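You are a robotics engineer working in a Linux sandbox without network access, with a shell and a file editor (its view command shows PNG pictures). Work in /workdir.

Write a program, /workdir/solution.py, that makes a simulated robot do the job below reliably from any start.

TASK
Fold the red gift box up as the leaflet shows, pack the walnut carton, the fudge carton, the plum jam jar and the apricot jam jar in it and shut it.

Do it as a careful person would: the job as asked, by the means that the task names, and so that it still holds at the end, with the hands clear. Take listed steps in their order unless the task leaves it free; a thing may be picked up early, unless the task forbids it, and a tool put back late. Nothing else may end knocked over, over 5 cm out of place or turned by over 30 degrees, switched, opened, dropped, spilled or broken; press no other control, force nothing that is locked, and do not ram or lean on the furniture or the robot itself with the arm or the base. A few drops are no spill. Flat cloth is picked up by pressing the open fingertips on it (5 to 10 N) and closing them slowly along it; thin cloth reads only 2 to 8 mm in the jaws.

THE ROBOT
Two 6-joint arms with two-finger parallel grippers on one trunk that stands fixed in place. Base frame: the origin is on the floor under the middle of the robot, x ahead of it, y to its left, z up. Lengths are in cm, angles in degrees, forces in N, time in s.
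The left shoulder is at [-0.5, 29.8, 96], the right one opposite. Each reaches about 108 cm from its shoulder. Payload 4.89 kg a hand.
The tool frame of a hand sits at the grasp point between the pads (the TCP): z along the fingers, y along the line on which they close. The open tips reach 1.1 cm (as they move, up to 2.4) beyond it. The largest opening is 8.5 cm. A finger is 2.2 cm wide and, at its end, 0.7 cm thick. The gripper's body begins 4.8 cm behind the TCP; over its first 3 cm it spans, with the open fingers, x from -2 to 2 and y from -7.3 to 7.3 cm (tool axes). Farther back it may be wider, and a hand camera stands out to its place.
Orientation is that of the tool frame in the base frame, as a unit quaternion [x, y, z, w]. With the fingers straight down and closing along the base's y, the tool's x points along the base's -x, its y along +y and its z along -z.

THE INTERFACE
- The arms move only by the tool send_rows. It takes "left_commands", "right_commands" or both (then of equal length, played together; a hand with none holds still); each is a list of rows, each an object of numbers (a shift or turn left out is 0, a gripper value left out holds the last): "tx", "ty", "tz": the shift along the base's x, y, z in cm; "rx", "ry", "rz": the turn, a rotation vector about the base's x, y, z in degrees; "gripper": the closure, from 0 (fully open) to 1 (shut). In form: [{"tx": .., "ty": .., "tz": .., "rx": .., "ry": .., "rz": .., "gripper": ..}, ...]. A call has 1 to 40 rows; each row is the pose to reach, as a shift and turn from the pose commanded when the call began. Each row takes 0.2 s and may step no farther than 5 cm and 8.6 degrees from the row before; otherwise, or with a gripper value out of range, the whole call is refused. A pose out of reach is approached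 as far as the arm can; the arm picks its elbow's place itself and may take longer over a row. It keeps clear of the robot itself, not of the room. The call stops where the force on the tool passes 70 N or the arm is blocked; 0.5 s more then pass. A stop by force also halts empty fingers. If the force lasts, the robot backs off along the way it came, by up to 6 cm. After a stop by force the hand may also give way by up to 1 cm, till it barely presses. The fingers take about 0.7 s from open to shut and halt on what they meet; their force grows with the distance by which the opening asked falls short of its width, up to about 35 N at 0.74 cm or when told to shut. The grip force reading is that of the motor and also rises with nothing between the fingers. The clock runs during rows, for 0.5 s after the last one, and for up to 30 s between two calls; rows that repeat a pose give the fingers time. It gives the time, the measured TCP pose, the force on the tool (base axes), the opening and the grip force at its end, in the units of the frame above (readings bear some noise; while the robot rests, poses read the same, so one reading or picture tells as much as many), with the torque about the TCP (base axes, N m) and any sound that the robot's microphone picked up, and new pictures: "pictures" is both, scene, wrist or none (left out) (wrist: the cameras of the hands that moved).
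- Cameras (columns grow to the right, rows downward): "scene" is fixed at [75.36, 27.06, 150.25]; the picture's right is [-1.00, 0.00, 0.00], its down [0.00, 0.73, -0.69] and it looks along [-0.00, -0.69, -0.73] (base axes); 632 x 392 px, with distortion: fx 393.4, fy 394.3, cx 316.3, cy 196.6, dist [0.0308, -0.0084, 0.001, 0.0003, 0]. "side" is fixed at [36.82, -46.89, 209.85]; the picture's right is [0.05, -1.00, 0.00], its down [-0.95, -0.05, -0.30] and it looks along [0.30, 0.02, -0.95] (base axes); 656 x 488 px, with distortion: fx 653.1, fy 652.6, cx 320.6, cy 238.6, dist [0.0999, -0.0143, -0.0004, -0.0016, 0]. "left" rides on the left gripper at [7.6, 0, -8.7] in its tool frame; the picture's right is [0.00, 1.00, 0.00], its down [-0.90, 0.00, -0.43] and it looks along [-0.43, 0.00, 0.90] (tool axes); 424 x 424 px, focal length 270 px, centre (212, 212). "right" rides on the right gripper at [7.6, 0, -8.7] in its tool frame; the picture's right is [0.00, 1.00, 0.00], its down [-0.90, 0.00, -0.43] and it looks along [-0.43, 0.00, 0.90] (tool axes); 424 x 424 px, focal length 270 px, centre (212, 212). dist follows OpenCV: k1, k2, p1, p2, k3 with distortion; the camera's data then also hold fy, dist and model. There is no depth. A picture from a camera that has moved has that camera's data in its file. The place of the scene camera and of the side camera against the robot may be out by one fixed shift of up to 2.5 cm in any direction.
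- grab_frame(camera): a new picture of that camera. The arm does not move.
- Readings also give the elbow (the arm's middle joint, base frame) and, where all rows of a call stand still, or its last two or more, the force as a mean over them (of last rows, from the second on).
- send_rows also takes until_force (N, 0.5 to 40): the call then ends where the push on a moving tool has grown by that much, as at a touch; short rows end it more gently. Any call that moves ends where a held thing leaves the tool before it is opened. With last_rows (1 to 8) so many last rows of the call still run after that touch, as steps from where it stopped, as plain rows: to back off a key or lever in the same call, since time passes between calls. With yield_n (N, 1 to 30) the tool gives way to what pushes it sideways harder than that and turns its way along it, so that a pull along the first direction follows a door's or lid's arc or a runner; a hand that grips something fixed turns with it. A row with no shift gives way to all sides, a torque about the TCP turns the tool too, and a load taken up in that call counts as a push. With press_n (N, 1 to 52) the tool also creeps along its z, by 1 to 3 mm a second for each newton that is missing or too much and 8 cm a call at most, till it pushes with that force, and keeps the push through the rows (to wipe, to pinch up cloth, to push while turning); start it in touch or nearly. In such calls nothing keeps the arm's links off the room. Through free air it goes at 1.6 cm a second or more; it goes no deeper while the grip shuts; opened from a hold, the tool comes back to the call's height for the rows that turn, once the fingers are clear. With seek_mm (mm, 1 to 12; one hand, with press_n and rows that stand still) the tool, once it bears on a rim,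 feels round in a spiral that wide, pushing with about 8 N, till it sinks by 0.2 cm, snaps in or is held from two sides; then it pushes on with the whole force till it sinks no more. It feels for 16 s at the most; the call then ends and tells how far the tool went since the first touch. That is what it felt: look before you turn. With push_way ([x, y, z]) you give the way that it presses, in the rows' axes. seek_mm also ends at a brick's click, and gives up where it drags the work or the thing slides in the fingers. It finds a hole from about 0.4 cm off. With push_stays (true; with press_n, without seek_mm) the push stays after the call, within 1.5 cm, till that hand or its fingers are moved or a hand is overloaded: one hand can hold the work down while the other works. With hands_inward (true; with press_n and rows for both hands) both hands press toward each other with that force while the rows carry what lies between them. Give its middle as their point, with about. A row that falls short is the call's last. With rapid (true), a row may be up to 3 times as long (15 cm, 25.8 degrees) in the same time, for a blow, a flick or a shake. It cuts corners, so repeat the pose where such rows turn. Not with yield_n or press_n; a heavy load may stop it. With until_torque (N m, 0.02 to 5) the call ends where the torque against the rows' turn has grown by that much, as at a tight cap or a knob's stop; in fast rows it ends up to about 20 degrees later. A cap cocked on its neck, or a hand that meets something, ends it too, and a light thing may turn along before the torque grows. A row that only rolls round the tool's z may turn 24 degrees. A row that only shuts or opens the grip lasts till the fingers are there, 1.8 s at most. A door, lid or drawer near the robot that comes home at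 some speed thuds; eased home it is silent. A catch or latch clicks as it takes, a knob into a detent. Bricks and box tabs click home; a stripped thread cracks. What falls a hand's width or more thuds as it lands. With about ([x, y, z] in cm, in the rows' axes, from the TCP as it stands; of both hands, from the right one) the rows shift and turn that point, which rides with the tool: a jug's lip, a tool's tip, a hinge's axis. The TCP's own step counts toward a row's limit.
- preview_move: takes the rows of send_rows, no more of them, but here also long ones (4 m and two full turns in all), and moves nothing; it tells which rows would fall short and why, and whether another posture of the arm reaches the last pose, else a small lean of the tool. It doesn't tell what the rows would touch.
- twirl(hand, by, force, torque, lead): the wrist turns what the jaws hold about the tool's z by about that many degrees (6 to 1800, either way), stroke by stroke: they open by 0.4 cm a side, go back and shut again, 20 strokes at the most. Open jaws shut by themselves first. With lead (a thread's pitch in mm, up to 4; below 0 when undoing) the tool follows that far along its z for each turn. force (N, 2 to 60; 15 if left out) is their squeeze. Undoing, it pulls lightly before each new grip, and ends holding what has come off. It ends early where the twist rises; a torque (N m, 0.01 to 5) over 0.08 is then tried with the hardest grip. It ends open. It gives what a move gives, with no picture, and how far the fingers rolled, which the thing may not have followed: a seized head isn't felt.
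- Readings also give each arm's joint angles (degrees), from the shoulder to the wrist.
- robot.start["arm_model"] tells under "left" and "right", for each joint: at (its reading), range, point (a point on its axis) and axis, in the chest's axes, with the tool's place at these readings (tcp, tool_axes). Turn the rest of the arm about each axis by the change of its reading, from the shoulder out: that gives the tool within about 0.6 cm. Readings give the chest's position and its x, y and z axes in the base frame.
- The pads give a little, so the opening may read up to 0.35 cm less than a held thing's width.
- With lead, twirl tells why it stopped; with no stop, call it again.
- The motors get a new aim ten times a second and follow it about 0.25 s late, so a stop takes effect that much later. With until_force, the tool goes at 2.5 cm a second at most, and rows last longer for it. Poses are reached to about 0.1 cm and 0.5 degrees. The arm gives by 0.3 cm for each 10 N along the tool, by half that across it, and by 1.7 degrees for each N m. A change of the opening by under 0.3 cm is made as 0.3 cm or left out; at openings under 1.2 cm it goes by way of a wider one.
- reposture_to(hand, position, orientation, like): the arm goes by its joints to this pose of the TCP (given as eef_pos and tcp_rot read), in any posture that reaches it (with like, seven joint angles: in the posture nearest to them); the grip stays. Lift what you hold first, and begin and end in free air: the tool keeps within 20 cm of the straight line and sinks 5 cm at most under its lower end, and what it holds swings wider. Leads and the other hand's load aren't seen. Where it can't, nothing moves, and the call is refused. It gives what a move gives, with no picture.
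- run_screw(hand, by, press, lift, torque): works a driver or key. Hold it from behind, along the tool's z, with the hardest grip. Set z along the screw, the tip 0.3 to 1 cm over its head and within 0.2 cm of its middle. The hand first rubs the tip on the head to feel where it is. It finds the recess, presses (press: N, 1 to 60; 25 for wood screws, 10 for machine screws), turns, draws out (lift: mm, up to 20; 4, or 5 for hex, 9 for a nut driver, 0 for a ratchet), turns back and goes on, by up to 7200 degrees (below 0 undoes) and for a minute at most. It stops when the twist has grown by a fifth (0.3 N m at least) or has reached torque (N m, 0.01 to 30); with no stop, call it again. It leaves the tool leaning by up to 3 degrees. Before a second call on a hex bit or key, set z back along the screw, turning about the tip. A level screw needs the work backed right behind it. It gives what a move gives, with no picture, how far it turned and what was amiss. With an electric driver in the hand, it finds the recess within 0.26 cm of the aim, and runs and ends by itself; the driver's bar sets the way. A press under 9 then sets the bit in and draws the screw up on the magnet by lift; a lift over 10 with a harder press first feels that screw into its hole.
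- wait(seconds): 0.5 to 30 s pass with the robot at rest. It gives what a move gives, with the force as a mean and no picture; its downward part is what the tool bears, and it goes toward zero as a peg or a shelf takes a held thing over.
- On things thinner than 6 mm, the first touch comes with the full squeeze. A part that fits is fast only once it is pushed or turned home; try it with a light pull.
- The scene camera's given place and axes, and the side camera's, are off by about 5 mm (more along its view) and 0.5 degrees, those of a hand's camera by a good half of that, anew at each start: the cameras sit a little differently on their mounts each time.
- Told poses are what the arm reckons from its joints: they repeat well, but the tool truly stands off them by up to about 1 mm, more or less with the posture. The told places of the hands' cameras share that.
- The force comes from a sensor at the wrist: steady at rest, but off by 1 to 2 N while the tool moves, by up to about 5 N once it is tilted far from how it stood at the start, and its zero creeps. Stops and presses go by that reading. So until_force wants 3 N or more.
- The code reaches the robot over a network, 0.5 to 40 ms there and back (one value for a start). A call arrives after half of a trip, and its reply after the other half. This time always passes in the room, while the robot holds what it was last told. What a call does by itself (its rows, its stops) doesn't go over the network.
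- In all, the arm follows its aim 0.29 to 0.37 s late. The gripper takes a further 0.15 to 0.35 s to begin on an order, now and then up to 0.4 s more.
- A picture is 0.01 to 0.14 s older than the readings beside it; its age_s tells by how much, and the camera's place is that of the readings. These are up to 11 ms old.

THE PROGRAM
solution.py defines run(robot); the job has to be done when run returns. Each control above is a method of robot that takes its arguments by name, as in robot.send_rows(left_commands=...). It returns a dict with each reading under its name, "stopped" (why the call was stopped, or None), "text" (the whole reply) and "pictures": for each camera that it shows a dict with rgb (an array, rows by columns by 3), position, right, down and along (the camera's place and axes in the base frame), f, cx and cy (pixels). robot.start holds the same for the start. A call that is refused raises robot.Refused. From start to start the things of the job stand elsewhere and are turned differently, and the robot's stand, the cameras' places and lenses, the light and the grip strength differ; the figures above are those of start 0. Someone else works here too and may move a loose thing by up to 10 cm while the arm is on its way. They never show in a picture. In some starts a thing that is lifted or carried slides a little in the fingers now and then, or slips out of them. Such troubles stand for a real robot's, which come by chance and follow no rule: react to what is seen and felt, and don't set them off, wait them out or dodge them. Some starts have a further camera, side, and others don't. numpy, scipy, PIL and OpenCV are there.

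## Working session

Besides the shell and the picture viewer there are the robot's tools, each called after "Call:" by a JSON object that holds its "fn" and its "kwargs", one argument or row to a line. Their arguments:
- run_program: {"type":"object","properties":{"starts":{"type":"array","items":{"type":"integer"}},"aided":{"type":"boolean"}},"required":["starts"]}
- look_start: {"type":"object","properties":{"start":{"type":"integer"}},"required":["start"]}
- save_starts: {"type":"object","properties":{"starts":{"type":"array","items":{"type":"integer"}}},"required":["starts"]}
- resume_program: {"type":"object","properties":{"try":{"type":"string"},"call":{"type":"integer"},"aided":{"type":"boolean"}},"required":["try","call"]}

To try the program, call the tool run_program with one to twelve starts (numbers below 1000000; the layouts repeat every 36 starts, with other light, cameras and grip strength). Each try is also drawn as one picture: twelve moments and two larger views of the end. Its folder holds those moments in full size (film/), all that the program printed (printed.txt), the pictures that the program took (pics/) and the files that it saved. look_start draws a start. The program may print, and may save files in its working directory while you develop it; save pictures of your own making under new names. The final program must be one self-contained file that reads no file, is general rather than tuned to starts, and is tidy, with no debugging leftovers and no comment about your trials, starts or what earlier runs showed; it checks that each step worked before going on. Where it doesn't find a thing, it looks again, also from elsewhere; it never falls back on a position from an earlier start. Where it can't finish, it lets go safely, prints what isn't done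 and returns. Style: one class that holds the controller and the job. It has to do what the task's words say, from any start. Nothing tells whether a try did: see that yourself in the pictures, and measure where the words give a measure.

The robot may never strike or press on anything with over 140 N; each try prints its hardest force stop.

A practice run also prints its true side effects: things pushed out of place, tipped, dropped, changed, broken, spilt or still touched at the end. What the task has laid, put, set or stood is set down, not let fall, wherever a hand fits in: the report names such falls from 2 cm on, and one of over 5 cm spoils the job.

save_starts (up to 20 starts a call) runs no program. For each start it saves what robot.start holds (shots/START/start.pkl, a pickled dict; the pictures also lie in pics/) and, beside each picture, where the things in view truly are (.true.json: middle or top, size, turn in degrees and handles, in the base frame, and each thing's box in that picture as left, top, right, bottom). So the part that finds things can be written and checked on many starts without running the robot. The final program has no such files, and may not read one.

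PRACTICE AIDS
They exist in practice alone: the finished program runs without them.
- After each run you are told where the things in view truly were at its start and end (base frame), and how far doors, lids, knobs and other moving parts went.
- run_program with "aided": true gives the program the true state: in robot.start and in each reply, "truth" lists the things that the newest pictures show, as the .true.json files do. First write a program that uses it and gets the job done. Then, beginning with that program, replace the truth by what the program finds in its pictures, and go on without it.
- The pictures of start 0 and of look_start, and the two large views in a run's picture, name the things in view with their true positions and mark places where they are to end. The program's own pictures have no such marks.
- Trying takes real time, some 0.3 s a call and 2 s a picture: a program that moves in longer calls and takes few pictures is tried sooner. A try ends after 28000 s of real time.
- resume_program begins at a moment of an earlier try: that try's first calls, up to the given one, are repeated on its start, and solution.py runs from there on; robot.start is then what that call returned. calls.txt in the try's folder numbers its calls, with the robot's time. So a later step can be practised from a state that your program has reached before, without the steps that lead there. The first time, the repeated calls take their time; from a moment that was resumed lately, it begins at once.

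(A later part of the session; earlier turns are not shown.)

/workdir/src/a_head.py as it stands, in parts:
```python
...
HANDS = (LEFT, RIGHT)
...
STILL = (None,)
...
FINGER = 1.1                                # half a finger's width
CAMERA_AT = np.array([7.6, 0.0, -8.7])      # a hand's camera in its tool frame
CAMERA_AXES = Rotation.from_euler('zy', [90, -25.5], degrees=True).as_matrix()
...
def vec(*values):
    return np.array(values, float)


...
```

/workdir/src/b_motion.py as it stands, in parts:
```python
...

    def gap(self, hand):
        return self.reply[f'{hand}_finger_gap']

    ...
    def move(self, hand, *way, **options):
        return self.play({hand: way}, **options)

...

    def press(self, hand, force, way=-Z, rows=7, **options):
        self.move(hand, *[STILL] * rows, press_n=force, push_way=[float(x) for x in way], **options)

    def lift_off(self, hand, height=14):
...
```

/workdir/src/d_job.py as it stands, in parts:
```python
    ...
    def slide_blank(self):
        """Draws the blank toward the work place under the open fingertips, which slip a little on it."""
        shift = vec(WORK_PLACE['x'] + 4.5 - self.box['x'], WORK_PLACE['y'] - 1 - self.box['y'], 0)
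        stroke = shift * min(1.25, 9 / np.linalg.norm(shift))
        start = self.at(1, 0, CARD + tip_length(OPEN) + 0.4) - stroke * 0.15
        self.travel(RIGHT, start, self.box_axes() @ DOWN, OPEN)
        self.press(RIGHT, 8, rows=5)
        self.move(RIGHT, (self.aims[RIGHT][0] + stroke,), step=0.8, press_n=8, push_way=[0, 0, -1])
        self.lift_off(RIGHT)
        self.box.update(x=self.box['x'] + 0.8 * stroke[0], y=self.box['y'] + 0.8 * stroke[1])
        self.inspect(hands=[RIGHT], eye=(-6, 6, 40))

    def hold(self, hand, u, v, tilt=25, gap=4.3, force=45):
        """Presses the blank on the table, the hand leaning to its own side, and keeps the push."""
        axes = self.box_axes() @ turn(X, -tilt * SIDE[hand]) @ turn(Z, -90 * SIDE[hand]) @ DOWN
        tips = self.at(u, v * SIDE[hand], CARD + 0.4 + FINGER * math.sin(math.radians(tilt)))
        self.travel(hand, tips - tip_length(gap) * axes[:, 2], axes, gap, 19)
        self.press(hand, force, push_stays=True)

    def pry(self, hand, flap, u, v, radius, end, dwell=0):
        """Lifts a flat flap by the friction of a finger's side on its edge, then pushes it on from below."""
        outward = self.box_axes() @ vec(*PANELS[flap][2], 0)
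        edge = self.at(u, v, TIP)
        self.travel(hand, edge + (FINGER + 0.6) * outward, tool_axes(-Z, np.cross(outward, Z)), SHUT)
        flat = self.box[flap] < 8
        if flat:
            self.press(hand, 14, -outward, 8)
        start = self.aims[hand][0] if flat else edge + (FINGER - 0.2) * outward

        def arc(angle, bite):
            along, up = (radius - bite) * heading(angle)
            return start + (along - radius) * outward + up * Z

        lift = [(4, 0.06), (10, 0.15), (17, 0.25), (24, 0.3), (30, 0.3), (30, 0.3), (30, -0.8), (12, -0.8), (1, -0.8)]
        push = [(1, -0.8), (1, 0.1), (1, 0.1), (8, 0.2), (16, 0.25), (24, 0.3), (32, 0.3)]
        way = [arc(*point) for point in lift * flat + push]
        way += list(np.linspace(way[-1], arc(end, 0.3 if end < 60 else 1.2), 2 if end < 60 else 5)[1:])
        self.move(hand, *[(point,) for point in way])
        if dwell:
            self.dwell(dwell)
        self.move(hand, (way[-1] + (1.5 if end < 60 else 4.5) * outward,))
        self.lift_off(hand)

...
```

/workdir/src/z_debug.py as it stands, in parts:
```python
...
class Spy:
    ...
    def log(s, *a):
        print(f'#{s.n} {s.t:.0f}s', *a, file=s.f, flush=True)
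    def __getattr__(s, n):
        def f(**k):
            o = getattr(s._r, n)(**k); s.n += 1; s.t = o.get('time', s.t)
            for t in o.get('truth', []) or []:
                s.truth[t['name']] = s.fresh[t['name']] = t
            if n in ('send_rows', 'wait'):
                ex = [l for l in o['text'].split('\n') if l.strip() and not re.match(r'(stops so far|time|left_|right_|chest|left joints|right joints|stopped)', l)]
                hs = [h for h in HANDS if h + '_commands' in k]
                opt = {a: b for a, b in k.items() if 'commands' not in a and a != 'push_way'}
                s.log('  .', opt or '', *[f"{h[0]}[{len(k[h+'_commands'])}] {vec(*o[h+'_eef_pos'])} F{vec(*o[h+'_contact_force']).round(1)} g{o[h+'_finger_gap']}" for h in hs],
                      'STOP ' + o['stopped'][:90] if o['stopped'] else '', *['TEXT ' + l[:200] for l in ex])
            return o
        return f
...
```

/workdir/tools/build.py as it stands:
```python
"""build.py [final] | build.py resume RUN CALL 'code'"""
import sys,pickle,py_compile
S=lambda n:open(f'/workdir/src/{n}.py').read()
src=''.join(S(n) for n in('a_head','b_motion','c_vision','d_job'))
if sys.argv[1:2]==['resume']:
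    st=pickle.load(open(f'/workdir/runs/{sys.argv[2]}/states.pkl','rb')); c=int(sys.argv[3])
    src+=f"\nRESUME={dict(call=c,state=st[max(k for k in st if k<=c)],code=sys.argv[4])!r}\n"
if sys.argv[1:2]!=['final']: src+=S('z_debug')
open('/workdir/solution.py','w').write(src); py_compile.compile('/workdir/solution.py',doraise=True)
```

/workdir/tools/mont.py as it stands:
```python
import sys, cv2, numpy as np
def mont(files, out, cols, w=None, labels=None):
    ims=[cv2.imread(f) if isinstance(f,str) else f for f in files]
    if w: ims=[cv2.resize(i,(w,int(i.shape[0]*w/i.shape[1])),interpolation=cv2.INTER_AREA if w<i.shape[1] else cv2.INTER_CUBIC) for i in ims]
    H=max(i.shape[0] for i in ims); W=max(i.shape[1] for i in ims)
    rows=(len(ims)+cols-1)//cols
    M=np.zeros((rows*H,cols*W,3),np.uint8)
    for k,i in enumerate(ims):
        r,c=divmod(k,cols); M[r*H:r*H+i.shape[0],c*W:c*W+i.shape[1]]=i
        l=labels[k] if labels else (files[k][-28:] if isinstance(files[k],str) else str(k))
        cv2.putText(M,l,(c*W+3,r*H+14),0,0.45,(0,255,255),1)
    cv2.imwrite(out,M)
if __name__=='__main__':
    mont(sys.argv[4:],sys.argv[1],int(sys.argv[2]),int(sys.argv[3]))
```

Call:
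{"fn": "run_program", "kwargs": {
  "starts": [3],
  "aided": true
}}

```text
start 3: the program crashed; ended at 168 s after 99 calls; force stops 1, the hardest at 70 N; side effects: gift is still touched; gift front is still touched; picture: runs/038_start3/film.png
truly, at the start (base frame, cm): red gift box middle [80.0, -30.9, 74.1], turned -91.0 degrees; walnut carton middle [101.9, -11.8, 75.1], turned -87.0 degrees; red gift box inside top [80.4, -30.9, 74.3], turned -91.0 degrees; fudge carton middle [91.0, -53.1, 75.1], turned -90.0 degrees; plum jam jar middle [70.9, -0.2, 76.0], turned -69.0 degrees; apricot jam jar middle [73.4, -59.3, 76.0], turned -103.0 degrees; jar lid middle [72.5, 12.0, 75.3], turned 0.0 degrees; airlock cap middle [83.5, 8.5, 74.8], turned 0.0 degrees; red gift box left inner wall middle [80.2, -10.5, 74.1], turned to 0.0 degrees (shut 90.0, open 0.0); airlock float middle [83.5, 15.5, 75.7], turned 0.0 degrees; red gift box right front ear middle [70.6, -43.0, 74.1], turned to -0.0 degrees (shut 90.0, open 0.0); red gift box left front ear middle [70.8, -18.5, 74.1], turned to -0.0 degrees (shut 90.0, open 0.0); red gift box left wall top middle [80.1, -14.1, 74.1], turned to 0.0 degrees (shut 90.0, open 0.0); sauerkraut jar middle [77.5, 27.0, 80.2], turned -90.0 degrees; red gift box front wall middle [70.6, -30.8, 74.1], turned to 0.0 degrees (shut 90.0, open 0.0); red gift box left outer wall middle [80.1, -17.7, 74.1], turned to 0.0 degrees (shut 90.0, open 0.0)
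truly, at the end (base frame, cm): red gift box middle [73.4, -25.1, 74.1], turned -96.0 degrees; walnut carton middle [65.0, -69.0, 75.1], turned -90.0 degrees; red gift box inside top [73.8, -25.1, 74.3], turned -96.0 degrees; fudge carton middle [91.0, -53.1, 75.1], turned -90.0 degrees; plum jam jar middle [74.3, -78.0, 76.0], turned -99.0 degrees; apricot jam jar middle [65.3, -78.0, 76.0], turned -102.0 degrees; red gift box front wall middle [64.1, -24.2, 74.2], turned to 0.1 degrees (shut 90.0, open 0.0); red gift box back wall middle [82.9, -26.0, 74.2], turned to 0.1 degrees (shut 90.0, open 0.0); red gift box left outer wall middle [74.7, -12.0, 74.2], turned to 0.6 degrees (shut 90.0, open 0.0); red gift box left back ear middle [83.9, -13.8, 74.2], turned to 0.6 degrees (shut 90.0, open 0.0); red gift box left front ear middle [65.4, -12.0, 74.2], turned to 0.3 degrees (shut 90.0, open 0.0); red gift box left wall top middle [75.1, -8.4, 74.2], turned to -0.0 degrees (shut 90.0, open 0.0); red gift box left inner wall middle [75.4, -4.8, 74.3], turned to -0.0 degrees (shut 90.0, open 0.0); red gift box right front ear middle [63.0, -36.4, 74.2], turned to 0.2 degrees (shut 90.0, open 0.0); red gift box lid middle [92.1, -26.9, 74.2], turned to -0.1 degrees (shut 90.0, open 0.0); red gift box left lid wing middle [93.3, -15.8, 74.2], turned to 0.2 degrees (shut 90.0, open 0.0)
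truly, parts that move: red gift box left inner wall turns from 90 (shut) to 0 (open) degrees: 0 at the start, 0 to 0 on the way, -0 at the end; red gift box right front ear turns from 90 (shut) to 0 (open) degrees: -0 at the start, -0 to 0.2 on the way, 0.2 at the end; red gift box left front ear turns from 90 (shut) to 0 (open) degrees: -0 at the start, -0 to 0.3 on the way, 0.3 at the end; red gift box left wall top turns from 90 (shut) to 0 (open) degrees: 0 at the start, 0 to 0 on the way, -0 at the end; red gift box front wall turns from 90 (shut) to 0 (open) degrees: 0 at the start, 0 to 0.2 on the way, 0.1 at the end; red gift box left outer wall turns from 90 (shut) to 0 (open) degrees: 0 at the start, 0 to 0.6 on the way, 0.6 at the end; red gift box right inner wall turns from 90 (shut) to 0 (open) degrees: 0 at the start, -0.1 to 0 on the way, -0.1 at the end; red gift box left back ear turns from 90 (shut) to 0 (open) degrees: 0 at the start, 0 to 0.6 on the way, 0.6 at the end
#80 !! lift_front_wall the arm met something
Traceback (most recent call last):
  File "solution.py", line 1116, in run
    g.run()
    ~~~~~^^
  File "solution.py", line 1039, in run
    step()
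    ~~~~^^
  File "solution.py", line 1087, in f
    o = inner(self, *a, **k)
  File "solution.py", line 838, in crease_blank
    self.crease('front wall', 35, self.lift_front_wall)
    ~~~~~~~~~~~^^^^^^^^^^^^^^^^^^^^^^^^^^^^^^^^^^^^^^^^
  File "solution.py", line 832, in crease
    self.ensure(f'crease the {flap}', lambda: action(*args), lambda: self.box[flap] > least)
    ~~~~~~~~~~~^^^^^^^^^^^^^^^^^^^^^^^^^^^^^^^^^^^^^^^^^^^^^^^^^^^^^^^^^^^^^^^^^^^^^^^^^^^^^
  File "solution.py", line 553, in ensure
    action()
    ~~~~~~^^
  File "solution.py", line 832, in <lambda>
    self.ensure(f'crease the {flap}', lambda: action(*args), lambda: self.box[flap] > least)
                                              ~~~~~~^^^^^^^
  File "solution.py", line 1087, in f
    o = inner(self, *a, **k)
  File "solution.py", line 713, in lift_front_wall
    self.pry(RIGHT, 'front wall', -12.7, 3.5, 6.55, 102, dwell=1)
    ~~~~~~~~^^^^^^^^^^^^^^^^^^^^^^^^^^^^^^^^^^^^^^^^^^^^^^^^^^^^^
  File "solution.py", line 703, in pry
    way = [arc(*point) for point in lift * flat + push]
                                    ~~~~~^~~~~~
TypeError: can't multiply sequence by non-int of type 'numpy.bool'
```

```bash
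cd /workdir; grep -v '   \. ' runs/038_start3/log.txt | cut -c1-250
```

```text
#0 0s > survey
#14 20s SPOT walnut carton [101.88 -11.82   3.84] ([101.9, -11.8, 75.1], 3.0, 0)
#14 20s SPOT fudge carton [ 91.02 -53.19   1.36] ([91.0, -53.1, 75.1], 0.0, 0)
#14 20s SPOT plum jam jar [70.85 -0.36  0.  ] ([70.9, -0.2, 76.0], 21.0, 0)
#14 20s SPOT apricot jam jar [ 73.38 -59.35   0.  ] ([73.4, -59.3, 76.0], -13.0, 0)
#14 20s SEE 0.89 [ 79.92 -30.92  -0.51] ([80.0, -30.9], -1.0)
#14 20s mounts {'left': array([-0.12,  0.  ,  0.16, -0.01, -0.14, -0.02]), 'right': array([-0.03,  0.23, -0.01, -0.11,  0.06, -0.05])}
#14 20s > clear_work_place
#14 20s > put_aside apricot jam jar
#14 20s > pick apricot jam jar 14
#18 25s SPOT apricot jam jar [ 73.21 -59.39   0.  ] ([73.4, -59.3, 76.0], -13.0, 0)
#26 38s > put_aside plum jam jar
#26 38s > pick plum jam jar 14
#31 45s SPOT plum jam jar [70.74 -0.29  0.  ] ([70.9, -0.2, 76.0], 21.0, 0)
#39 62s > put_aside walnut carton
#39 62s > pick walnut carton 14
#47 71s SPOT walnut carton [101.88 -11.83   3.38] ([101.9, -11.8, 75.1], 3.0, 0)
#55 88s > crease_blank
#55 88s > slide_blank
#65 104s SEE 0.95 [ 75.44 -27.82  -2.9 ] ([75.6, -27.8], -3.0)
#65 104s > slide_blank
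#74 116s SEE 0.95 [ 72.72 -24.97  -5.49] ([72.9, -25.0], -5.0)
#74 116s > lift_front_wall
#80 130s !! lift_front_wall the arm met something
#80 130s > let_go
#93 152s SEE 0.95 [ 73.21 -25.13  -5.53] ([73.3, -25.1], -6.0)
#93 152s > lift_front_wall
```

```bash
cd /workdir && sed -n '/^#39/,$p' runs/038_start3/log.txt | cut -c1-220; wc -l src/*
```

```text
#39 62s   .  r[1] [ 73.17 -77.98  83.98] F[-0.3  0.2 -0.2] g7.25 
#39 62s > put_aside walnut carton
#39 62s > pick walnut carton 14
#42 63s   .  r[1] [ 73.23 -78.    88.06] F[-0.9 -0.2 -0.1] g7.25 
#43 68s   .  r[19] [ 99.44 -11.89  88.04] F[-1.3  0.7 -0.3] g8.53 
#44 69s   .  r[3] [ 99.44 -11.98  88.05] F[-1.5  0.4 -0.5] g8.53 
#45 70s   .  r[2] [ 99.54 -11.97  87.99] F[-1.4  0.5 -0.3] g8.53 
#46 71s   .  r[2] [ 99.51 -11.97  87.51] F[-1.3  0.1  0. ] g8.53 
#47 71s SPOT walnut carton [101.88 -11.83   3.38] ([101.9, -11.8, 75.1], 3.0, 0)
#48 72s   .  r[3] [100.89 -11.87  80.38] F[-1.5  0.8 -0.5] g7.25 
#49 74s   . {'until_force': 6} r[1] [100.88 -11.84  76.84] F[-1.9  0.   0. ] g7.25 
#50 76s   .  r[1] [100.87 -11.83  76.83] F[-1.8 -0.2 -0.1] g4.47 
#51 83s   .  r[31] [ 64.02 -68.98  78.01] F[-1.3  0.6 -1.1] g4.47 
#52 85s   . {'until_force': 4} r[5] [ 64.04 -68.98  77.23] F[-2.1  0.5  0.4] g4.47 STOP stopped in row 4 (right hand): the force on the tool changed by as much as was asked; the 
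#53 86s   .  r[1] [ 64.04 -68.98  77.23] F[-2.1  0.1  0.1] g7.2 
#54 87s   .  r[2] [ 64.03 -68.99  78.75] F[-2.1  0.5 -0.7] g7.2 
#55 88s   .  r[2] [ 64.03 -69.    83.97] F[-2.2  0.6 -0.5] g7.2 
#55 88s > crease_blank
#55 88s > slide_blank
#56 89s   .  r[1] [ 63.98 -68.95  88.02] F[-1.9  0.7 -0.4] g7.2 
#57 92s   .  r[12] [ 81.88 -31.79  87.99] F[ 0.5 -0.3  0.4] g8.47 
#58 94s   .  r[6] [ 81.87 -31.85  75.77] F[0.1 0.3 0.4] g8.47 
#59 96s   . {'press_n': 8} r[5] [ 81.91 -31.83  75.37] F[-2.8  0.2  8.3] g8.55 
#60 99s   . {'press_n': 8} r[12] [ 75.56 -25.8   75.33] F[ 2.8 -2.2  8.4] g8.6 
#61 100s   .  r[2] [ 75.31 -25.66  76.38] F[-0.1  0.1 -0.1] g8.47 
#62 101s   .  r[3] [ 75.25 -25.66  88.01] F[-0.2 -0.2  0.8] g8.47 
#63 102s   .  r[2] [ 75.29 -25.69  96.01] F[-0.3  0.6 -0.4] g8.47 
#64 104s   .  r[4] [ 74.78 -30.69 104.28] F[0.7 0.7 1.1] g8.47 
#65 104s SEE 0.95 [ 75.44 -27.82  -2.9 ] ([75.6, -27.8], -3.0)
#65 104s > slide_blank
#66 106s   .  r[6] [ 76.94 -28.64  88.06] F[0.1 0.5 0.5] g8.47 
#67 107s   .  r[6] [ 77.01 -28.63  75.75] F[-0.2  0.3  0.4] g8.47 
#68 109s   . {'press_n': 8} r[5] [ 77.01 -28.61  75.36] F[-2.6  0.   9. ] g8.55 
#69 111s   . {'press_n': 8} r[8] [ 73.5  -23.93  75.35] F[ 1.9 -1.3  7.4] g8.6 
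#70 112s   .  r[2] [ 73.27 -23.8   76.4 ] F[-0.2  0.1 -0.3] g8.47 
#71 114s   .  r[3] [ 73.26 -23.85  88.  ] F[-0.1  0.4 -0.3] g8.47 
#72 115s   .  r[2] [ 73.26 -23.82  96.07] F[-0.7  0.3 -0.2] g8.47 
#73 116s   .  r[4] [ 72.65 -28.71 104.41] F[0.3 0.6 0.1] g8.47 
#74 116s SEE 0.95 [ 72.72 -24.97  -5.49] ([72.9, -25.0], -5.0)
#74 116s > lift_front_wall
#75 120s   .  l[14] [ 76.12 -20.18  92.93] F[2.1 2.3 3.2] g4.33 
#76 122s   .  l[7] [ 76.21 -20.22  77.01] F[2.2 2.  3.6] g4.33 
#77 124s   . {'press_n': 45, 'push_stays': True} l[7] [ 76.29 -20.21  76.51] F[-7.3  5.6 44.4] g4.45 
#78 127s   .  r[7] [ 58.74 -20.13  88.03] F[-0.3  0.4  0.7] g0.0 
#79 129s   .  r[5] [ 58.78 -20.12  76.44] F[-0.3 -0.3  0.8] g0.0 
#80 130s   . {'press_n': 14} r[8] [ 59.69 -20.28  76.41] F[1.3 1.  2.7] g0.0 STOP stopped in row 5 (left hand): the force on the tool passed its limit at 70 N (the readings
#80 130s !! lift_front_wall the arm met something
#80 130s > let_go
#81 132s   .  l[1] [ 76.42 -20.18  76.64] F[2.7 2.  2.9] g5.4 
#82 133s   .  l[2] [ 76.38 -20.16  77.87] F[2.3 2.1 2.4] g5.4 
#83 135s   .  l[7] [ 76.4  -20.19 101.99] F[2.2 1.9 2.7] g5.4 
#84 139s   .  l[15] [ 55.    24.93 104.03] F[ 0.1  0.1 -0.5] g8.53 
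#85 140s   .  r[1] [ 59.64 -20.3   76.44] F[ 0.1 -1.1  4.8] g1.48 
#86 142s   .  r[2] [ 59.56 -20.25  77.92] F[-0.4  1.   0.1] g1.48 
#87 144s   .  r[7] [ 59.44 -20.21 101.97] F[ 0.2  0.6 -0.3] g1.48 
#88 147s   .  r[10] [ 57.89 -54.99 103.97] F[-0.1  0.3  0.3] g8.53 
#89 150s   .  l[11] [ 72.74  -9.42 103.24] F[0.7 1.1 1.7] g8.53 r[11] [ 72.67 -40.57 103.12] F[0.7 1.  0.5] g8.53 
#90 151s   .  r[3] [ 72.67 -40.57 103.13] F[0.8 0.7 0.6] g8.53 
#91 152s   .  r[2] [ 72.81 -40.61 103.21] F[0.6 0.6 0.7] g8.53 
#93 152s SEE 0.95 [ 73.21 -25.13  -5.53] ([73.3, -25.1], -6.0)
#93 152s > lift_front_wall
#94 156s   .  l[13] [ 76.71 -20.42  93.06] F[2.5 2.3 3.5] g4.33 
#95 158s   .  l[7] [ 76.73 -20.41  77.08] F[2.3 1.8 3.3] g4.33 
#96 161s   . {'press_n': 45, 'push_stays': True} l[7] [ 76.84 -20.38  76.52] F[-4.3  6.  45.6] g4.45 
#97 164s   .  r[9] [ 59.26 -20.29  88.  ] F[0.1 0.7 0.8] g0.0 
#98 166s   .  r[5] [ 59.28 -20.34  76.47] F[-0.5  0.4  0.7] g0.0 
#99 168s   . {'press_n': 14} r[8] [ 60.03 -20.42  76.41] F[-13.5   1.2   1.3] g0.0 
  118 src/a_head.py
  128 src/b_motion.py
  298 src/c_vision.py
  506 src/d_job.py
   66 src/z_debug.py
 1116 total
```

```bash
cd /workdir && python3 - <<'E'
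p='src/b_motion.py'; s=open(p).read()
s=s.replace('''    def press(self, hand, force, way=-Z, rows=7, **options):
        self.move(hand, *[STILL] * rows, press_n=force, push_way=[float(x) for x in way], **options)
''','''    def press_down(self, hand, force, rows=7, **options):
        self.move(hand, *[STILL] * rows, press_n=force, push_way=[0, 0, -1], **options)

    def bear_on(self, hand, way, force, travel):
        """Inches sideways till the hand pushes with about that force; False if it meets nothing."""
        unloaded, start = self.force(hand), self.aims[hand][0]
        while (self.aims[hand][0] - start) @ way < travel:
            missing = force - (unloaded - self.force(hand)) @ way
            if missing < 0.15 * force:
                return True
            self.move(hand, (self.aims[hand][0] + way * (missing / SIDE_STIFFNESS + 0.02),), STILL)
        return False
''').replace('''    def gap(self, hand):''','''    def force(self, hand):
        return vec(*self.reply[f'{hand}_contact_force'])

    def gap(self, hand):''')
open(p,'w').write(s)
p='src/a_head.py'; s=open(p).read()
s=s.replace('''CAMERA_AT =''','''SIDE_STIFFNESS = 66.0                       # N per cm, across the tool
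CAMERA_AT =''',1)
open(p,'w').write(s)
p='src/d_job.py'; s=open(p).read()
s=s.replace('''        flat = self.box[flap] < 8
        if flat:
            self.press(hand, 14, -outward, 8)
''','''        flat = bool(self.box[flap] < 8)
        if flat and not self.bear_on(hand, -outward, 14, 1.6):
            raise RuntimeError(f'the edge of the {flap} was not felt')
''').replace('self.press(','self.press_down(').replace("(FINGER + 0.6)","(FINGER + 0.5)").replace("gap=4.3, force=45","gap=4.3, force=42")
open(p,'w').write(s)
E
python3 tools/build.py resume 038_start3 74 'g.crease_blank(); g.make_tray(); g.pack(); g.shut()'
cat > tools/lg.sh <<'E'
#!/bin/bash
# short log of a run
cd /workdir; for r in "$@"; do echo "== $r"; grep -v '   \. ' runs/$r/log.txt | cut -c1-230; done
E
chmod +x tools/lg.sh; sed -n 70,76p runs/038_start3/calls.txt | cut -c1-150
```

```text
70 112.3 s send_rows
71 113.5 s send_rows
72 114.6 s send_rows
73 116.0 s send_rows
74 116.0 s grab_frame
75 119.7 s send_rows
76 121.7 s send_rows
```

Call:
{"fn": "resume_program", "kwargs": {
  "try": "038_start3",
  "call": 74,
  "aided": true
}}

```text
start 3: the program crashed; ended at 1122 s after 654 calls; force stops 1, the hardest at 70 N; side effects: gift on the floor; gift nuts on the floor; gift fudge on the floor; picture: runs/039_start3/film.png
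truly, at the start (base frame, cm): red gift box middle [80.0, -30.9, 74.1], turned -91.0 degrees; walnut carton middle [101.9, -11.8, 75.1], turned -87.0 degrees; red gift box inside top [80.4, -30.9, 74.3], turned -91.0 degrees; fudge carton middle [91.0, -53.1, 75.1], turned -90.0 degrees; plum jam jar middle [70.9, -0.2, 76.0], turned -69.0 degrees; apricot jam jar middle [73.4, -59.3, 76.0], turned -103.0 degrees; jar lid middle [72.5, 12.0, 75.3], turned 0.0 degrees; airlock cap middle [83.5, 8.5, 74.8], turned 0.0 degrees; red gift box left inner wall middle [80.2, -10.5, 74.1], turned to 0.0 degrees (shut 90.0, open 0.0); airlock float middle [83.5, 15.5, 75.7], turned 0.0 degrees; red gift box right front ear middle [70.6, -43.0, 74.1], turned to -0.0 degrees (shut 90.0, open 0.0); red gift box left front ear middle [70.8, -18.5, 74.1], turned to -0.0 degrees (shut 90.0, open 0.0); red gift box left wall top middle [80.1, -14.1, 74.1], turned to 0.0 degrees (shut 90.0, open 0.0); sauerkraut jar middle [77.5, 27.0, 80.2], turned -90.0 degrees; red gift box front wall middle [70.6, -30.8, 74.1], turned to 0.0 degrees (shut 90.0, open 0.0); red gift box left outer wall middle [80.1, -17.7, 74.1], turned to 0.0 degrees (shut 90.0, open 0.0)
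truly, at the end (base frame, cm): red gift box middle [66.0, -79.1, 0.1], turned 170.0 degrees; walnut carton middle [19.7, -56.8, 2.2], turned -116.0 degrees; red gift box inside top [65.9, -79.5, 0.3], turned 170.0 degrees; fudge carton middle [40.7, -74.5, 1.1], turned 156.0 degrees; plum jam jar middle [68.8, -42.2, 76.0], turned -140.0 degrees; apricot jam jar middle [65.4, -88.0, 76.0], turned -63.0 degrees
truly, parts that move: red gift box left inner wall turns from 90 (shut) to 0 (open) degrees: 0 at the start, 0 to 109.8 on the way, 89.4 at the end; red gift box right front ear turns from 90 (shut) to 0 (open) degrees: -0 at the start, -0 to 103.5 on the way, 89.5 at the end; red gift box left front ear turns from 90 (shut) to 0 (open) degrees: -0 at the start, -0 to 104.8 on the way, 89.5 at the end; red gift box left wall top turns from 90 (shut) to 0 (open) degrees: 0 at the start, -0.1 to 99.2 on the way, 90 at the end; red gift box front wall turns from 90 (shut) to 0 (open) degrees: 0 at the start, 0 to 104.5 on the way, 90.2 at the end; red gift box left outer wall turns from 90 (shut) to 0 (open) degrees: 0 at the start, -0.1 to 98.7 on the way, 89.6 at the end; red gift box right inner wall turns from 90 (shut) to 0 (open) degrees: 0 at the start, -0.1 to 104.5 on the way, 89.7 at the end; red gift box left back ear turns from 90 (shut) to 0 (open) degrees: 0 at the start, 0 to 107.8 on the way, 89.5 at the end
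 of reach
Traceback (most recent call last):
  File "solution.py", line 567, in ensure
    action()
    ~~~~~~^^
  File "solution.py", line 952, in <lambda>
    self.ensure(f'pack the {name}', lambda: self.put_in(name, u, v), lambda: self.is_packed(name))
                                            ~~~~~~~~~~~^^^^^^^^^^^^
  File "solution.py", line 1103, in f
    o = inner(self, *a, **k)
  File "solution.py", line 940, in put_in
    views = self.inspect(hands=[RIGHT], eye=(-7, 0, 34))
  File "solution.py", line 1103, in f
    o = inner(self, *a, **k)
  File "solution.py", line 507, in inspect
    raise RuntimeError('the box does not look as it should')
RuntimeError: the box does not look as it should

During handling of the above exception, another exception occurred:

Traceback (most recent call last):
  File "solution.py", line 1130, in run
    r.n = RESUME['call']; vars(g).update(pickle.loads(RESUME['state'])); exec(RESUME['code'], {**globals(), 'g': g, 'r': r})
                                                                         ~~~~^^^^^^^^^^^^^^^^^^^^^^^^^^^^^^^^^^^^^^^^^^^^^^^
  File "<string>", line 1, in <module>
  File "solution.py", line 1103, in f
    o = inner(self, *a, **k)
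  File "solution.py", line 952, in pack
    self.ensure(f'pack the {name}', lambda: self.put_in(name, u, v), lambda: self.is_packed(name))
    ~~~~~~~~~~~^^^^^^^^^^^^^^^^^^^^^^^^^^^^^^^^^^^^^^^^^^^^^^^^^^^^^^^^^^^^^^^^^^^^^^^^^^^^^^^^^^^
  File "solution.py", line 571, in ensure
    self.inspect(dict(self.angles()))
    ~~~~~~~~~~~~^^^^^^^^^^^^^^^^^^^^^
  File "solution.py", line 1103, in f
    o = inner(self, *a, **k)
  File "solution.py", line 498, in inspect
    views = self.look({hand: (middle + (eye + offset) * (1, SIDE[hand], 1),
  File "solution.py", line 312, in look
    self.reach(targets)
    ~~~~~~~~~~^^^^^^^^^
  File "solution.py", line 202, in reach
    self.play({hand: [target, STILL] for hand, target in targets.items()}, **options)
    ~~~~~~~~~^^^^^^^^^^^^^^^^^^^^^^^^^^^^^^^^^^^^^^^^^^^^^^^^^^^^^^^^^^^^^^^^^^^^^^^^
  File "solution.py", line 181, in play
    raise RuntimeError('a pose was out of reach')
RuntimeError: a pose was out of reach
```

```bash
cd /workdir; tools/lg.sh 039_start3
```

```text
== 039_start3
#74 0s > crease_blank
#74 0s > lift_front_wall
#86 136s !! lift_front_wall the arm met something
#86 136s > let_go
#97 154s SEE 0.95 [ 73.06 -25.07  -5.3 ] ([73.1, -25.0], -5.0)
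#97 154s > lift_front_wall
#126 200s SEE 0.95 [ 73.52 -25.19  -5.18] ([73.6, -25.1], -5.0) fw=56/54
#126 200s > square_up
#142 231s SEE 0.97 [ 67.9  -22.89   0.01] ([68.0, -22.9], 0.0) fw=62/60
#142 231s > lift_inner_wall left
#166 268s SEE 0.98 [ 68.22 -23.04  -0.1 ] ([68.3, -23.0], 0.0) fw=62/60 liw=15/16
#166 268s > fold_back_ear left
#189 312s SEE 0.97 [ 68.28 -23.11  -0.44] ([68.4, -23.0], 0.0) fw=61/60 lbe=64/62 liw=15/16
#189 312s > fold_front_ear left
#207 348s SEE 0.97 [ 68.27 -23.14  -0.37] ([68.4, -23.1], 0.0) fw=62/60 lfe=60/60 lbe=64/62 liw=15/16
#207 348s > lift_inner_wall right
#230 384s SEE 0.97 [ 68.34 -23.15  -0.4 ] ([68.4, -23.1], 0.0) fw=62/60 lfe=60/60 lbe=64/62 liw=15/16 riw=15/15
#230 384s > fold_back_ear right
#254 427s SEE 0.98 [ 68.37 -23.11  -0.43] ([68.5, -23.0], 0.0) fw=62 lfe=61/60 lbe=64/62 liw=15/16 rbe=65/63 riw=16/15
#254 427s > fold_front_ear right
#272 460s SEE 0.98 [ 68.39 -23.11  -0.41] ([68.5, -23.0], 0.0) fw=62/60 lfe=61/60 lbe=64/62 liw=15/16 rfe=61/59 rbe=65/63 riw=15/15
#272 460s > crease_back_wall
#292 500s SEE 0.97 [ 68.42 -23.16  -0.67] ([68.5, -23.1], -1.0) fw=62/60 bw=40/39 lfe=60/60 lbe=64/62 liw=15/16 rfe=59/59 rbe=61/58 riw=15/15
#292 500s > crease_outer_wall right
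#316 546s SEE 0.97 [ 68.46 -23.15  -0.7 ] ([68.6, -23.1], -1.0) fw=55/53 bw=40/39 lfe=62/60 lbe=64/62 liw=15/16 rfe=64/64 rbe=63/61 row=53/53 riw=18/16
#316 546s > crease_outer_wall left
#336 586s SEE 0.97 [ 68.51 -23.19  -0.5 ] ([68.6, -23.1], -1.0) fw=54/53 bw=40 lfe=66/64 lbe=64/62 low=55/54 liw=18/17 rfe=65/63 rbe=64/61 row=52/52 riw=18/16
#336 586s > make_tray
#336 586s > stand_walls_up
#347 608s > roll_side right
#359 637s SEE 0.87 [ 68.56 -23.49   0.1 ] ([68.5, -23.3], -1.0) fw=90/91 bw=90/89 lfe=85 lbe=86 low=45 liw=18 rfe=90/90 rbe=90/90 row=91/90 rr=90/90 riw=90/90
#359 637s > roll_side left
#382 676s SEE 0.87 [ 68.5  -23.48  -0.95] ([68.5, -23.4], -1.0) fw=89 bw=88 lfe=86/90 lbe=86 low=90/90 lr=90/93 liw=90/86 rfe=86/90 rbe=86/90 row=90/90 rr=90/90 riw=90/90
#382 676s > pack
#383 679s > put_in walnut carton 0.4 5.2
#386 682s > pick walnut carton 14
#390 685s SPOT walnut carton [ 65.06 -68.98   0.2 ] ([65.0, -69.0, 75.1], 0.0, 0)
#404 710s SEE 0.73 [ 68.92 -23.33  -1.07] ([68.6, -23.4], -1.0) fw=89/90 bw=92/89 lid=-4/-1 lfe=83/90 lbe=82 low=91 lr=88/93 liw=90/86 rfe=86/90 rbe=86 row=89 rr=88/90 riw=90/90
#404 710s SPOT walnut carton False ([69.0, -18.3, 75.4], -2.0, 0)
#404 710s !! put_in the walnut carton is not seen in the box
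#404 710s > let_go
#414 721s SEE 0.78 [ 68.59 -23.41  -0.85] ([68.6, -23.4], -1.0) fw=97 bw=89 lfe=89 lbe=87 low=90/90 lr=88/93 liw=90/86 rfe=88 rbe=86 row=88/90 rr=88/90 riw=90/90
#414 721s > put_in walnut carton 0.4 5.2
#417 725s > pick walnut carton 14
#421 728s SPOT walnut carton False ([69.0, -18.3, 75.4], -2.0, 0)
#421 728s > search walnut carton
#424 731s SPOT walnut carton False ([69.0, -18.3, 75.4], -2.0, 0)
#426 733s SPOT walnut carton False ([69.0, -18.3, 75.4], -2.0, 0)
#428 736s SPOT walnut carton False ([69.0, -18.3, 75.4], -2.0, 0)
#430 738s SPOT walnut carton [ 69.03 -18.14  -1.6 ] ([69.0, -18.3, 75.4], -2.0, 0)
#434 742s SPOT walnut carton False ([69.0, -18.3, 75.4], -2.0, 0)
#434 742s > search walnut carton
#437 746s SPOT walnut carton [ 68.98 -17.8   -3.06] ([69.0, -18.3, 75.4], -2.0, 0)
#441 750s SPOT walnut carton False ([69.0, -18.3, 75.4], -2.0, 0)
#441 750s > search walnut carton
#444 754s SPOT walnut carton [ 69.02 -17.74  -3.91] ([69.0, -18.3, 75.4], -2.0, 0)
#448 758s SPOT walnut carton False ([69.0, -18.3, 75.4], -2.0, 0)
#448 758s > search walnut carton
#451 762s SPOT walnut carton [ 69.02 -17.8   -4.07] ([69.0, -18.3, 75.4], -2.0, 0)
#455 766s SPOT walnut carton False ([69.0, -18.3, 75.4], -2.0, 0)
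#455 766s > search walnut carton
#458 770s SPOT walnut carton [ 68.97 -17.81  -2.87] ([69.0, -18.3, 75.4], -2.0, 0)
#462 774s SPOT walnut carton False ([69.0, -18.3, 75.4], -2.0, 0)
#462 774s > search walnut carton
#465 778s SPOT walnut carton [ 68.97 -17.81  -2.58] ([69.0, -18.3, 75.4], -2.0, 0)
#465 778s !! pick the walnut carton could not be gripped
#465 778s > let_go
#474 790s SEE 0.79 [ 68.61 -23.46  -0.83] ([68.6, -23.4], -1.0) fw=97 bw=89 lfe=89 lbe=87 low=90/90 lr=88/93 liw=90/86 rfe=89 rbe=86 row=88/90 rr=88/90 riw=90/90
#474 790s > put_in fudge carton 0.4 -5.2
#477 794s > pick fudge carton 14
#481 797s SPOT fudge carton [ 90.91 -53.16   0.49] ([91.0, -53.1, 75.1], 0.0, 0)
#495 822s SEE 0.75 [ 68.91 -23.4   -0.94] ([68.6, -23.4], -1.0) fw=98/90 bw=93/89 lid=-4/-1 lfe=89/90 lbe=81 low=91 lr=87/93 liw=90/86 rfe=89/90 rbe=86 row=89 rr=87/90 riw=90/90
#495 822s SPOT walnut carton False ([69.0, -18.3, 75.4], -2.0, 0)
#495 822s !! put_in the walnut carton is not seen in the box
#495 822s > let_go
#505 835s SEE 0.82 [ 68.56 -23.45  -0.84] ([68.6, -23.4], -1.0) fw=98 bw=89 lfe=89 lbe=87 low=90/90 lr=86/93 liw=90/86 rfe=89 rbe=87 row=89/90 rr=87/90 riw=90/90
#505 835s > put_in fudge carton 0.4 -5.2
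#508 839s > pick fudge carton 14
#512 842s SPOT fudge carton False ([69.0, -28.6, 75.4], 0.0, 0)
#512 842s > search fudge carton
#515 845s SPOT fudge carton False ([69.0, -28.6, 75.4], 0.0, 0)
#517 848s SPOT fudge carton False ([69.0, -28.6, 75.4], 0.0, 0)
#519 851s SPOT fudge carton False ([69.0, -28.6, 75.4], 0.0, 0)
#521 854s SPOT fudge carton False ([69.0, -28.6, 75.4], 0.0, 0)
#523 857s SPOT fudge carton False ([69.0, -28.6, 75.4], 0.0, 0)
#525 859s SPOT fudge carton [ 69.03 -28.84   0.39] ([69.0, -28.6, 75.4], 0.0, 0)
#529 862s SPOT fudge carton False ([69.0, -28.6, 75.4], 0.0, 0)
#529 862s > search fudge carton
#532 867s SPOT fudge carton False ([69.0, -28.6, 75.4], 0.0, 0)
#534 870s SPOT fudge carton False ([69.0, -28.6, 75.4], 0.0, 0)
#536 873s SPOT fudge carton [ 69.18 -28.17  -5.01] ([69.0, -28.6, 75.4], 0.0, 0)
#540 876s SPOT fudge carton False ([69.0, -28.6, 75.4], 0.0, 0)
#540 876s > search fudge carton
#543 881s SPOT fudge carton False ([69.0, -28.6, 75.4], 0.0, 0)
#545 884s SPOT fudge carton False ([69.0, -28.6, 75.4], 0.0, 0)
#547 886s SPOT fudge carton False ([69.0, -28.6, 75.4], 0.0, 0)
#549 890s SPOT fudge carton [ 69.05 -28.83  -0.51] ([69.0, -28.6, 75.4], 0.0, 0)
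#553 893s SPOT fudge carton False ([69.0, -28.6, 75.4], 0.0, 0)
#553 893s > search fudge carton
#556 897s SPOT fudge carton False ([69.0, -28.6, 75.4], 0.0, 0)
#558 900s SPOT fudge carton False ([69.0, -28.6, 75.4], 0.0, 0)
#560 903s SPOT fudge carton False ([69.0, -28.6, 75.4], 0.0, 0)
#562 905s SPOT fudge carton [ 69.06 -28.8    0.2 ] ([69.0, -28.6, 75.4], 0.0, 0)
#566 908s SPOT fudge carton False ([69.0, -28.6, 75.4], 0.0, 0)
#566 908s > search fudge carton
#569 913s SPOT fudge carton False ([69.0, -28.6, 75.4], 0.0, 0)
#571 916s SPOT fudge carton False ([69.0, -28.6, 75.4], 0.0, 0)
#573 918s SPOT fudge carton False ([69.0, -28.6, 75.4], 0.0, 0)
#575 921s SPOT fudge carton [ 69.09 -28.84   0.14] ([69.0, -28.6, 75.4], 0.0, 0)
#579 924s SPOT fudge carton False ([69.0, -28.6, 75.4], 0.0, 0)
#579 924s > search fudge carton
#582 928s SPOT fudge carton False ([69.0, -28.6, 75.4], 0.0, 0)
#584 931s SPOT fudge carton False ([69.0, -28.6, 75.4], 0.0, 0)
#586 934s SPOT fudge carton False ([69.0, -28.6, 75.4], 0.0, 0)
#588 937s SPOT fudge carton [ 69.04 -28.83  -0.19] ([69.0, -28.6, 75.4], 0.0, 0)
#588 937s !! pick the fudge carton could not be gripped
#588 937s > let_go
#597 949s SEE 0.84 [ 68.6  -23.45  -0.84] ([68.6, -23.4], -1.0) fw=98 bw=88 lfe=89 lbe=86 low=91/90 lr=86/93 liw=90/86 rfe=88 rbe=86 row=89/90 rr=87/90 riw=90/90
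#597 949s > put_in plum jam jar 2.8 0
#600 953s > pick plum jam jar 14
#604 956s SPOT plum jam jar [ 74.12 -78.04   0.  ] ([74.3, -78.0, 76.0], -9.0, 0)
#617 980s SEE 0.76 [ 68.93 -23.39  -0.87] ([68.6, -23.4], -1.0) fw=99/90 bw=92/89 lid=-3/-1 lfe=89/90 lbe=81 low=91 lr=85/93 liw=90/86 rfe=88/90 rbe=86 row=89 rr=85/90 riw=90/90
#617 980s SPOT walnut carton False ([69.0, -18.3, 75.4], -2.0, 0)
#617 980s !! put_in the walnut carton is not seen in the box
#617 980s > let_go
#627 992s SEE 0.81 [ 68.58 -23.47  -0.82] ([68.6, -23.4], -1.0) fw=99 bw=89 lfe=90 lbe=87 low=90/90 lr=85/93 liw=90/86 rfe=89 rbe=86 row=88/90 rr=85/90 riw=90/90
#627 992s > put_in plum jam jar 2.8 0
#630 996s > pick plum jam jar 14
#634 1000s SPOT plum jam jar False ([71.6, -23.4, 76.3], -10.0, 0)
#634 1000s > search plum jam jar
#637 1003s SPOT plum jam jar False ([71.6, -23.4, 76.3], -10.0, 0)
#639 1004s SPOT plum jam jar False ([71.6, -23.4, 76.3], -10.0, 0)
#641 1007s SPOT plum jam jar False ([71.6, -23.4, 76.3], -10.0, 0)
#643 1010s SPOT plum jam jar False ([71.6, -23.4, 76.3], -10.0, 0)
#645 1013s SPOT plum jam jar [ 71.54 -23.26   0.  ] ([71.6, -23.4, 76.3], -10.0, 0)
#649 1017s SPOT plum jam jar [ 71.81 -23.34   0.  ] ([71.6, -23.4, 76.3], -10.0, 0)
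#662 1039s SEE 0.82 [ 66.13 -41.44 -16.28] ([66.2, -41.5], -16.0) fw=100/90 bw=89/89 lfe=87/90 lbe=86/90 low=91/90 lr=85/93 liw=90/86 rfe=89 rbe=86 row=88 rr=85 riw=90
#662 1039s SPOT walnut carton False ([68.1, -35.1, 75.4], -15.0, 0)
#662 1039s !! put_in the walnut carton is not seen in the box
#662 1039s > let_go
#672 1052s SEE 0.87 [ 66.16 -41.49 -16.1 ] ([66.2, -41.5], -16.0) fw=93 bw=88 lfe=87/90 lbe=86 low=90/90 lr=85/93 liw=90 rfe=87 rbe=86/90 row=89/90 rr=85/90 riw=90
#672 1052s > put_in plum jam jar 2.8 0
#676 1052s > put_aside plum jam jar
#676 1052s > pick plum jam jar 14
#683 1057s SPOT plum jam jar [ 70.97 -23.52   0.  ] ([71.1, -23.5, 76.0], -25.0, 0)
#694 1078s > pick plum jam jar 14
#698 1081s SPOT plum jam jar [ 74.47 -79.36   0.  ] ([74.4, -79.3, 76.0], -36.0, 0)
#715 1105s !! inspect the box does not look as it should
#715 1105s > let_go
#728 1122s !! inspect a pose was out of reach
```

```bash
cd /workdir && sed -n '1,/^#126/p' runs/039_start3/log.txt | cut -c1-200 | grep -v '^#8[789]\|^#9[0-6]'; ls runs/039_start3/pics/*png | sed 's/.*\///' | tr '\n' ' ' | cut -c1-900
```

```text
#74 0s > crease_blank
#74 0s > lift_front_wall
#75 120s   .  l[14] [ 76.12 -20.16  92.98] F[2.3 1.8 3.7] g4.33 
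#76 122s   .  l[7] [ 76.17 -20.23  77.01] F[2.  2.1 3.5] g4.33 
#77 124s   . {'press_n': 42, 'push_stays': True} l[7] [ 76.26 -20.21  76.52] F[-4.4  2.4 42.7] g4.45 
#78 127s   .  r[7] [ 58.87 -20.06  87.99] F[0.2 0.1 0.6] g0.0 
#79 129s   .  r[5] [ 58.85 -20.14  76.37] F[-0.4  0.4  0.5] g0.0 
#80 130s   .  r[2] [ 59.14 -20.14  76.42] F[0.  0.2 0. ] g0.0 
#81 131s   .  r[2] [ 59.35 -20.15  76.41] F[-0.4  0.5  0.3] g0.0 
#82 132s   .  r[2] [ 59.47 -20.16  76.42] F[-4.1  0.1  2.1] g0.0 
#83 133s   .  r[2] [ 59.5  -20.17  76.43] F[-9.8  0.8  3.7] g0.0 
#84 134s   .  r[2] [ 59.5  -20.17  76.43] F[-10.    0.9   3.5] g0.0 
#85 135s   .  r[2] [ 59.54 -20.18  76.39] F[-14.2   0.5   4.6] g0.0 
#86 136s   .  r[20] [ 59.69 -20.21  76.49] F[0.4 0.3 1. ] g0.0 STOP stopped in row 3 (left hand): the force on the tool passed its limit at 70 N (the readings
#86 136s !! lift_front_wall the arm met something
#86 136s > let_go
#97 154s SEE 0.95 [ 73.06 -25.07  -5.3 ] ([73.1, -25.0], -5.0)
#97 154s > lift_front_wall
#98 158s   .  l[13] [ 76.49 -20.34  93.  ] F[3.  2.4 3.1] g4.33 
#99 160s   .  l[7] [ 76.51 -20.34  77.02] F[2.8 1.3 3. ] g4.33 
#100 163s   . {'press_n': 42, 'push_stays': True} l[7] [ 76.58 -20.31  76.52] F[-3.4  4.5 42.1] g4.45 
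#101 166s   .  r[9] [ 59.21 -20.32  88.1 ] F[-0.3  0.6  0.9] g0.0 
#102 168s   .  r[3] [ 59.2  -20.32  88.09] F[-0.3  0.3  0.6] g0.0 
#103 169s   .  r[2] [ 59.13 -20.3   87.96] F[-0.3 -0.1  0.7] g0.0 
#104 170s   .  r[5] [ 59.14 -20.32  76.38] F[-0.2  0.7  0. ] g0.0 
#105 172s   .  r[2] [ 59.36 -20.31  76.36] F[-1.5  0.9  0.4] g0.0 
#106 173s   .  r[2] [ 59.64 -20.32  76.39] F[0.3 1.  1.7] g0.0 
#107 174s   .  r[2] [ 59.74 -20.31  76.4 ] F[-3.6  0.8  2.7] g0.0 
#108 175s   .  r[2] [ 59.76 -20.32  76.41] F[-7.8  2.5  3.3] g0.0 
#109 176s   .  r[2] [ 59.78 -20.32  76.41] F[-11.6   2.6   4. ] g0.0 
#110 177s   .  r[2] [ 59.78 -20.32  76.41] F[-11.5   2.5   3.8] g0.0 
#111 178s   .  r[2] [ 59.81 -20.31  76.41] F[-14.    0.6   4.8] g0.0 
#112 183s   .  r[20] [ 67.82 -21.06  81.52] F[-3.6  0.8 -0.8] g0.0 
#113 184s   . {'seconds': 1} 
#114 185s   .  r[2] [ 63.43 -20.72  81.58] F[-0.2  0.6  0.2] g0.0 
#115 186s   .  r[2] [ 63.47 -20.69  83.1 ] F[-0.1  0.3 -0.1] g0.0 
#116 187s   .  r[2] [ 63.39 -20.71  87.98] F[-0.1  0.4  0.2] g0.0 
#117 189s   .  l[2] [ 76.64 -20.34  76.6 ] F[2.7 3.  6.7] g4.33 STOP stopped in row 2 (left hand): the held thing left the tool; the commanded pose is now the 
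#118 190s   .  l[1] [ 76.57 -20.34  77.81] F[2.5 1.8 2.7] g4.28 
#119 191s   .  l[3] [ 76.57 -20.38  88.04] F[2.3 1.4 3.7] g4.28 
#120 192s   .  l[2] [ 76.51 -20.3   96.  ] F[2.5 1.6 3.7] g4.28 
#121 194s   .  r[2] [ 63.39 -20.67  95.99] F[0.  0.2 0.4] g0.0 
#122 197s   .  l[13] [ 73.05  -9.43 103.22] F[1.2 0.9 1.4] g8.53 r[13] [ 72.96 -40.74 103.17] F[1.1 1.5 0.4] g8.53 
#123 199s   .  r[3] [ 72.97 -40.72 103.18] F[0.6 1.3 0.2] g8.53 
#124 200s   .  r[2] [ 73.12 -40.69 103.19] F[0.6 0.9 0.2] g8.53 
#126 200s SEE 0.95 [ 73.52 -25.19  -5.18] ([73.6, -25.1], -5.0) fw=56/54
093_right.png 120_left.png 121_right.png 153_left.png 154_right.png 172_left.png 173_right.png 199_left.png 200_right.png 224_left.png 225_right.png 244_left.png 245_right.png 269_left.png 270_right.png 295_left.png 296_right.png 314_left.png 315_right.png 336_left.png 337_right.png 362_left.png 363_right.png 383_left.png 384_right.png 409_left.png 432_left.png 433_right.png 441_right.png 456_right.png 465_left.png 466_right.png 473_right.png 476_right.png 478_right.png 480_right.png 482_right.png 486_right.png 490_right.png 494_right.png 497_right.png 501_right.png 504_right.png 508_right.png 511_right.png 515_right.png 518_right.png 527_left.png 528_right.png 535_right.png 549_right.png 559_left.png 560_right.png 567_right.png 570_right.png 572_right.png 574_right.png 576_right.png 578_right.png 580_right.png 584_right.png 587_right.png 589_right.png 591_right.png 596_right.png 599_rig
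```

```bash
cd /workdir && python3 - <<'E'
p='src/z_debug.py'; s=open(p).read()
s=s.replace("""for h in hs],
""","""for h in hs],
                      *[f"({h[0]}F{vec(*o[h+'_contact_force']).round(0)})" for h in HANDS if h not in hs and np.linalg.norm(o[h+'_contact_force']) > 8],
""")
open(p,'w').write(s)
E
python3 tools/build.py resume 038_start3 74 '
g.hold(LEFT,3,3.5,tilt=45)
for k in range(14):
    g.move(RIGHT,STILL); print(r.t,g.force(LEFT),g.pose(LEFT)[0])
g.lift_off(LEFT,3)
g.move(LEFT,(g.aims[LEFT][0]-0.9*Z,),STILL)
g.press_down(LEFT,42)
for k in range(8):
    g.move(RIGHT,STILL); print(r.t,g.force(LEFT),g.pose(LEFT)[0])
'
python3 tools/mont.py view/a.png 4 480 runs/039_start3/pics/{409_left,432_left,433_right,456_right,465_left,466_right,549_right,473_right}.png
```

```text
(no output)
```

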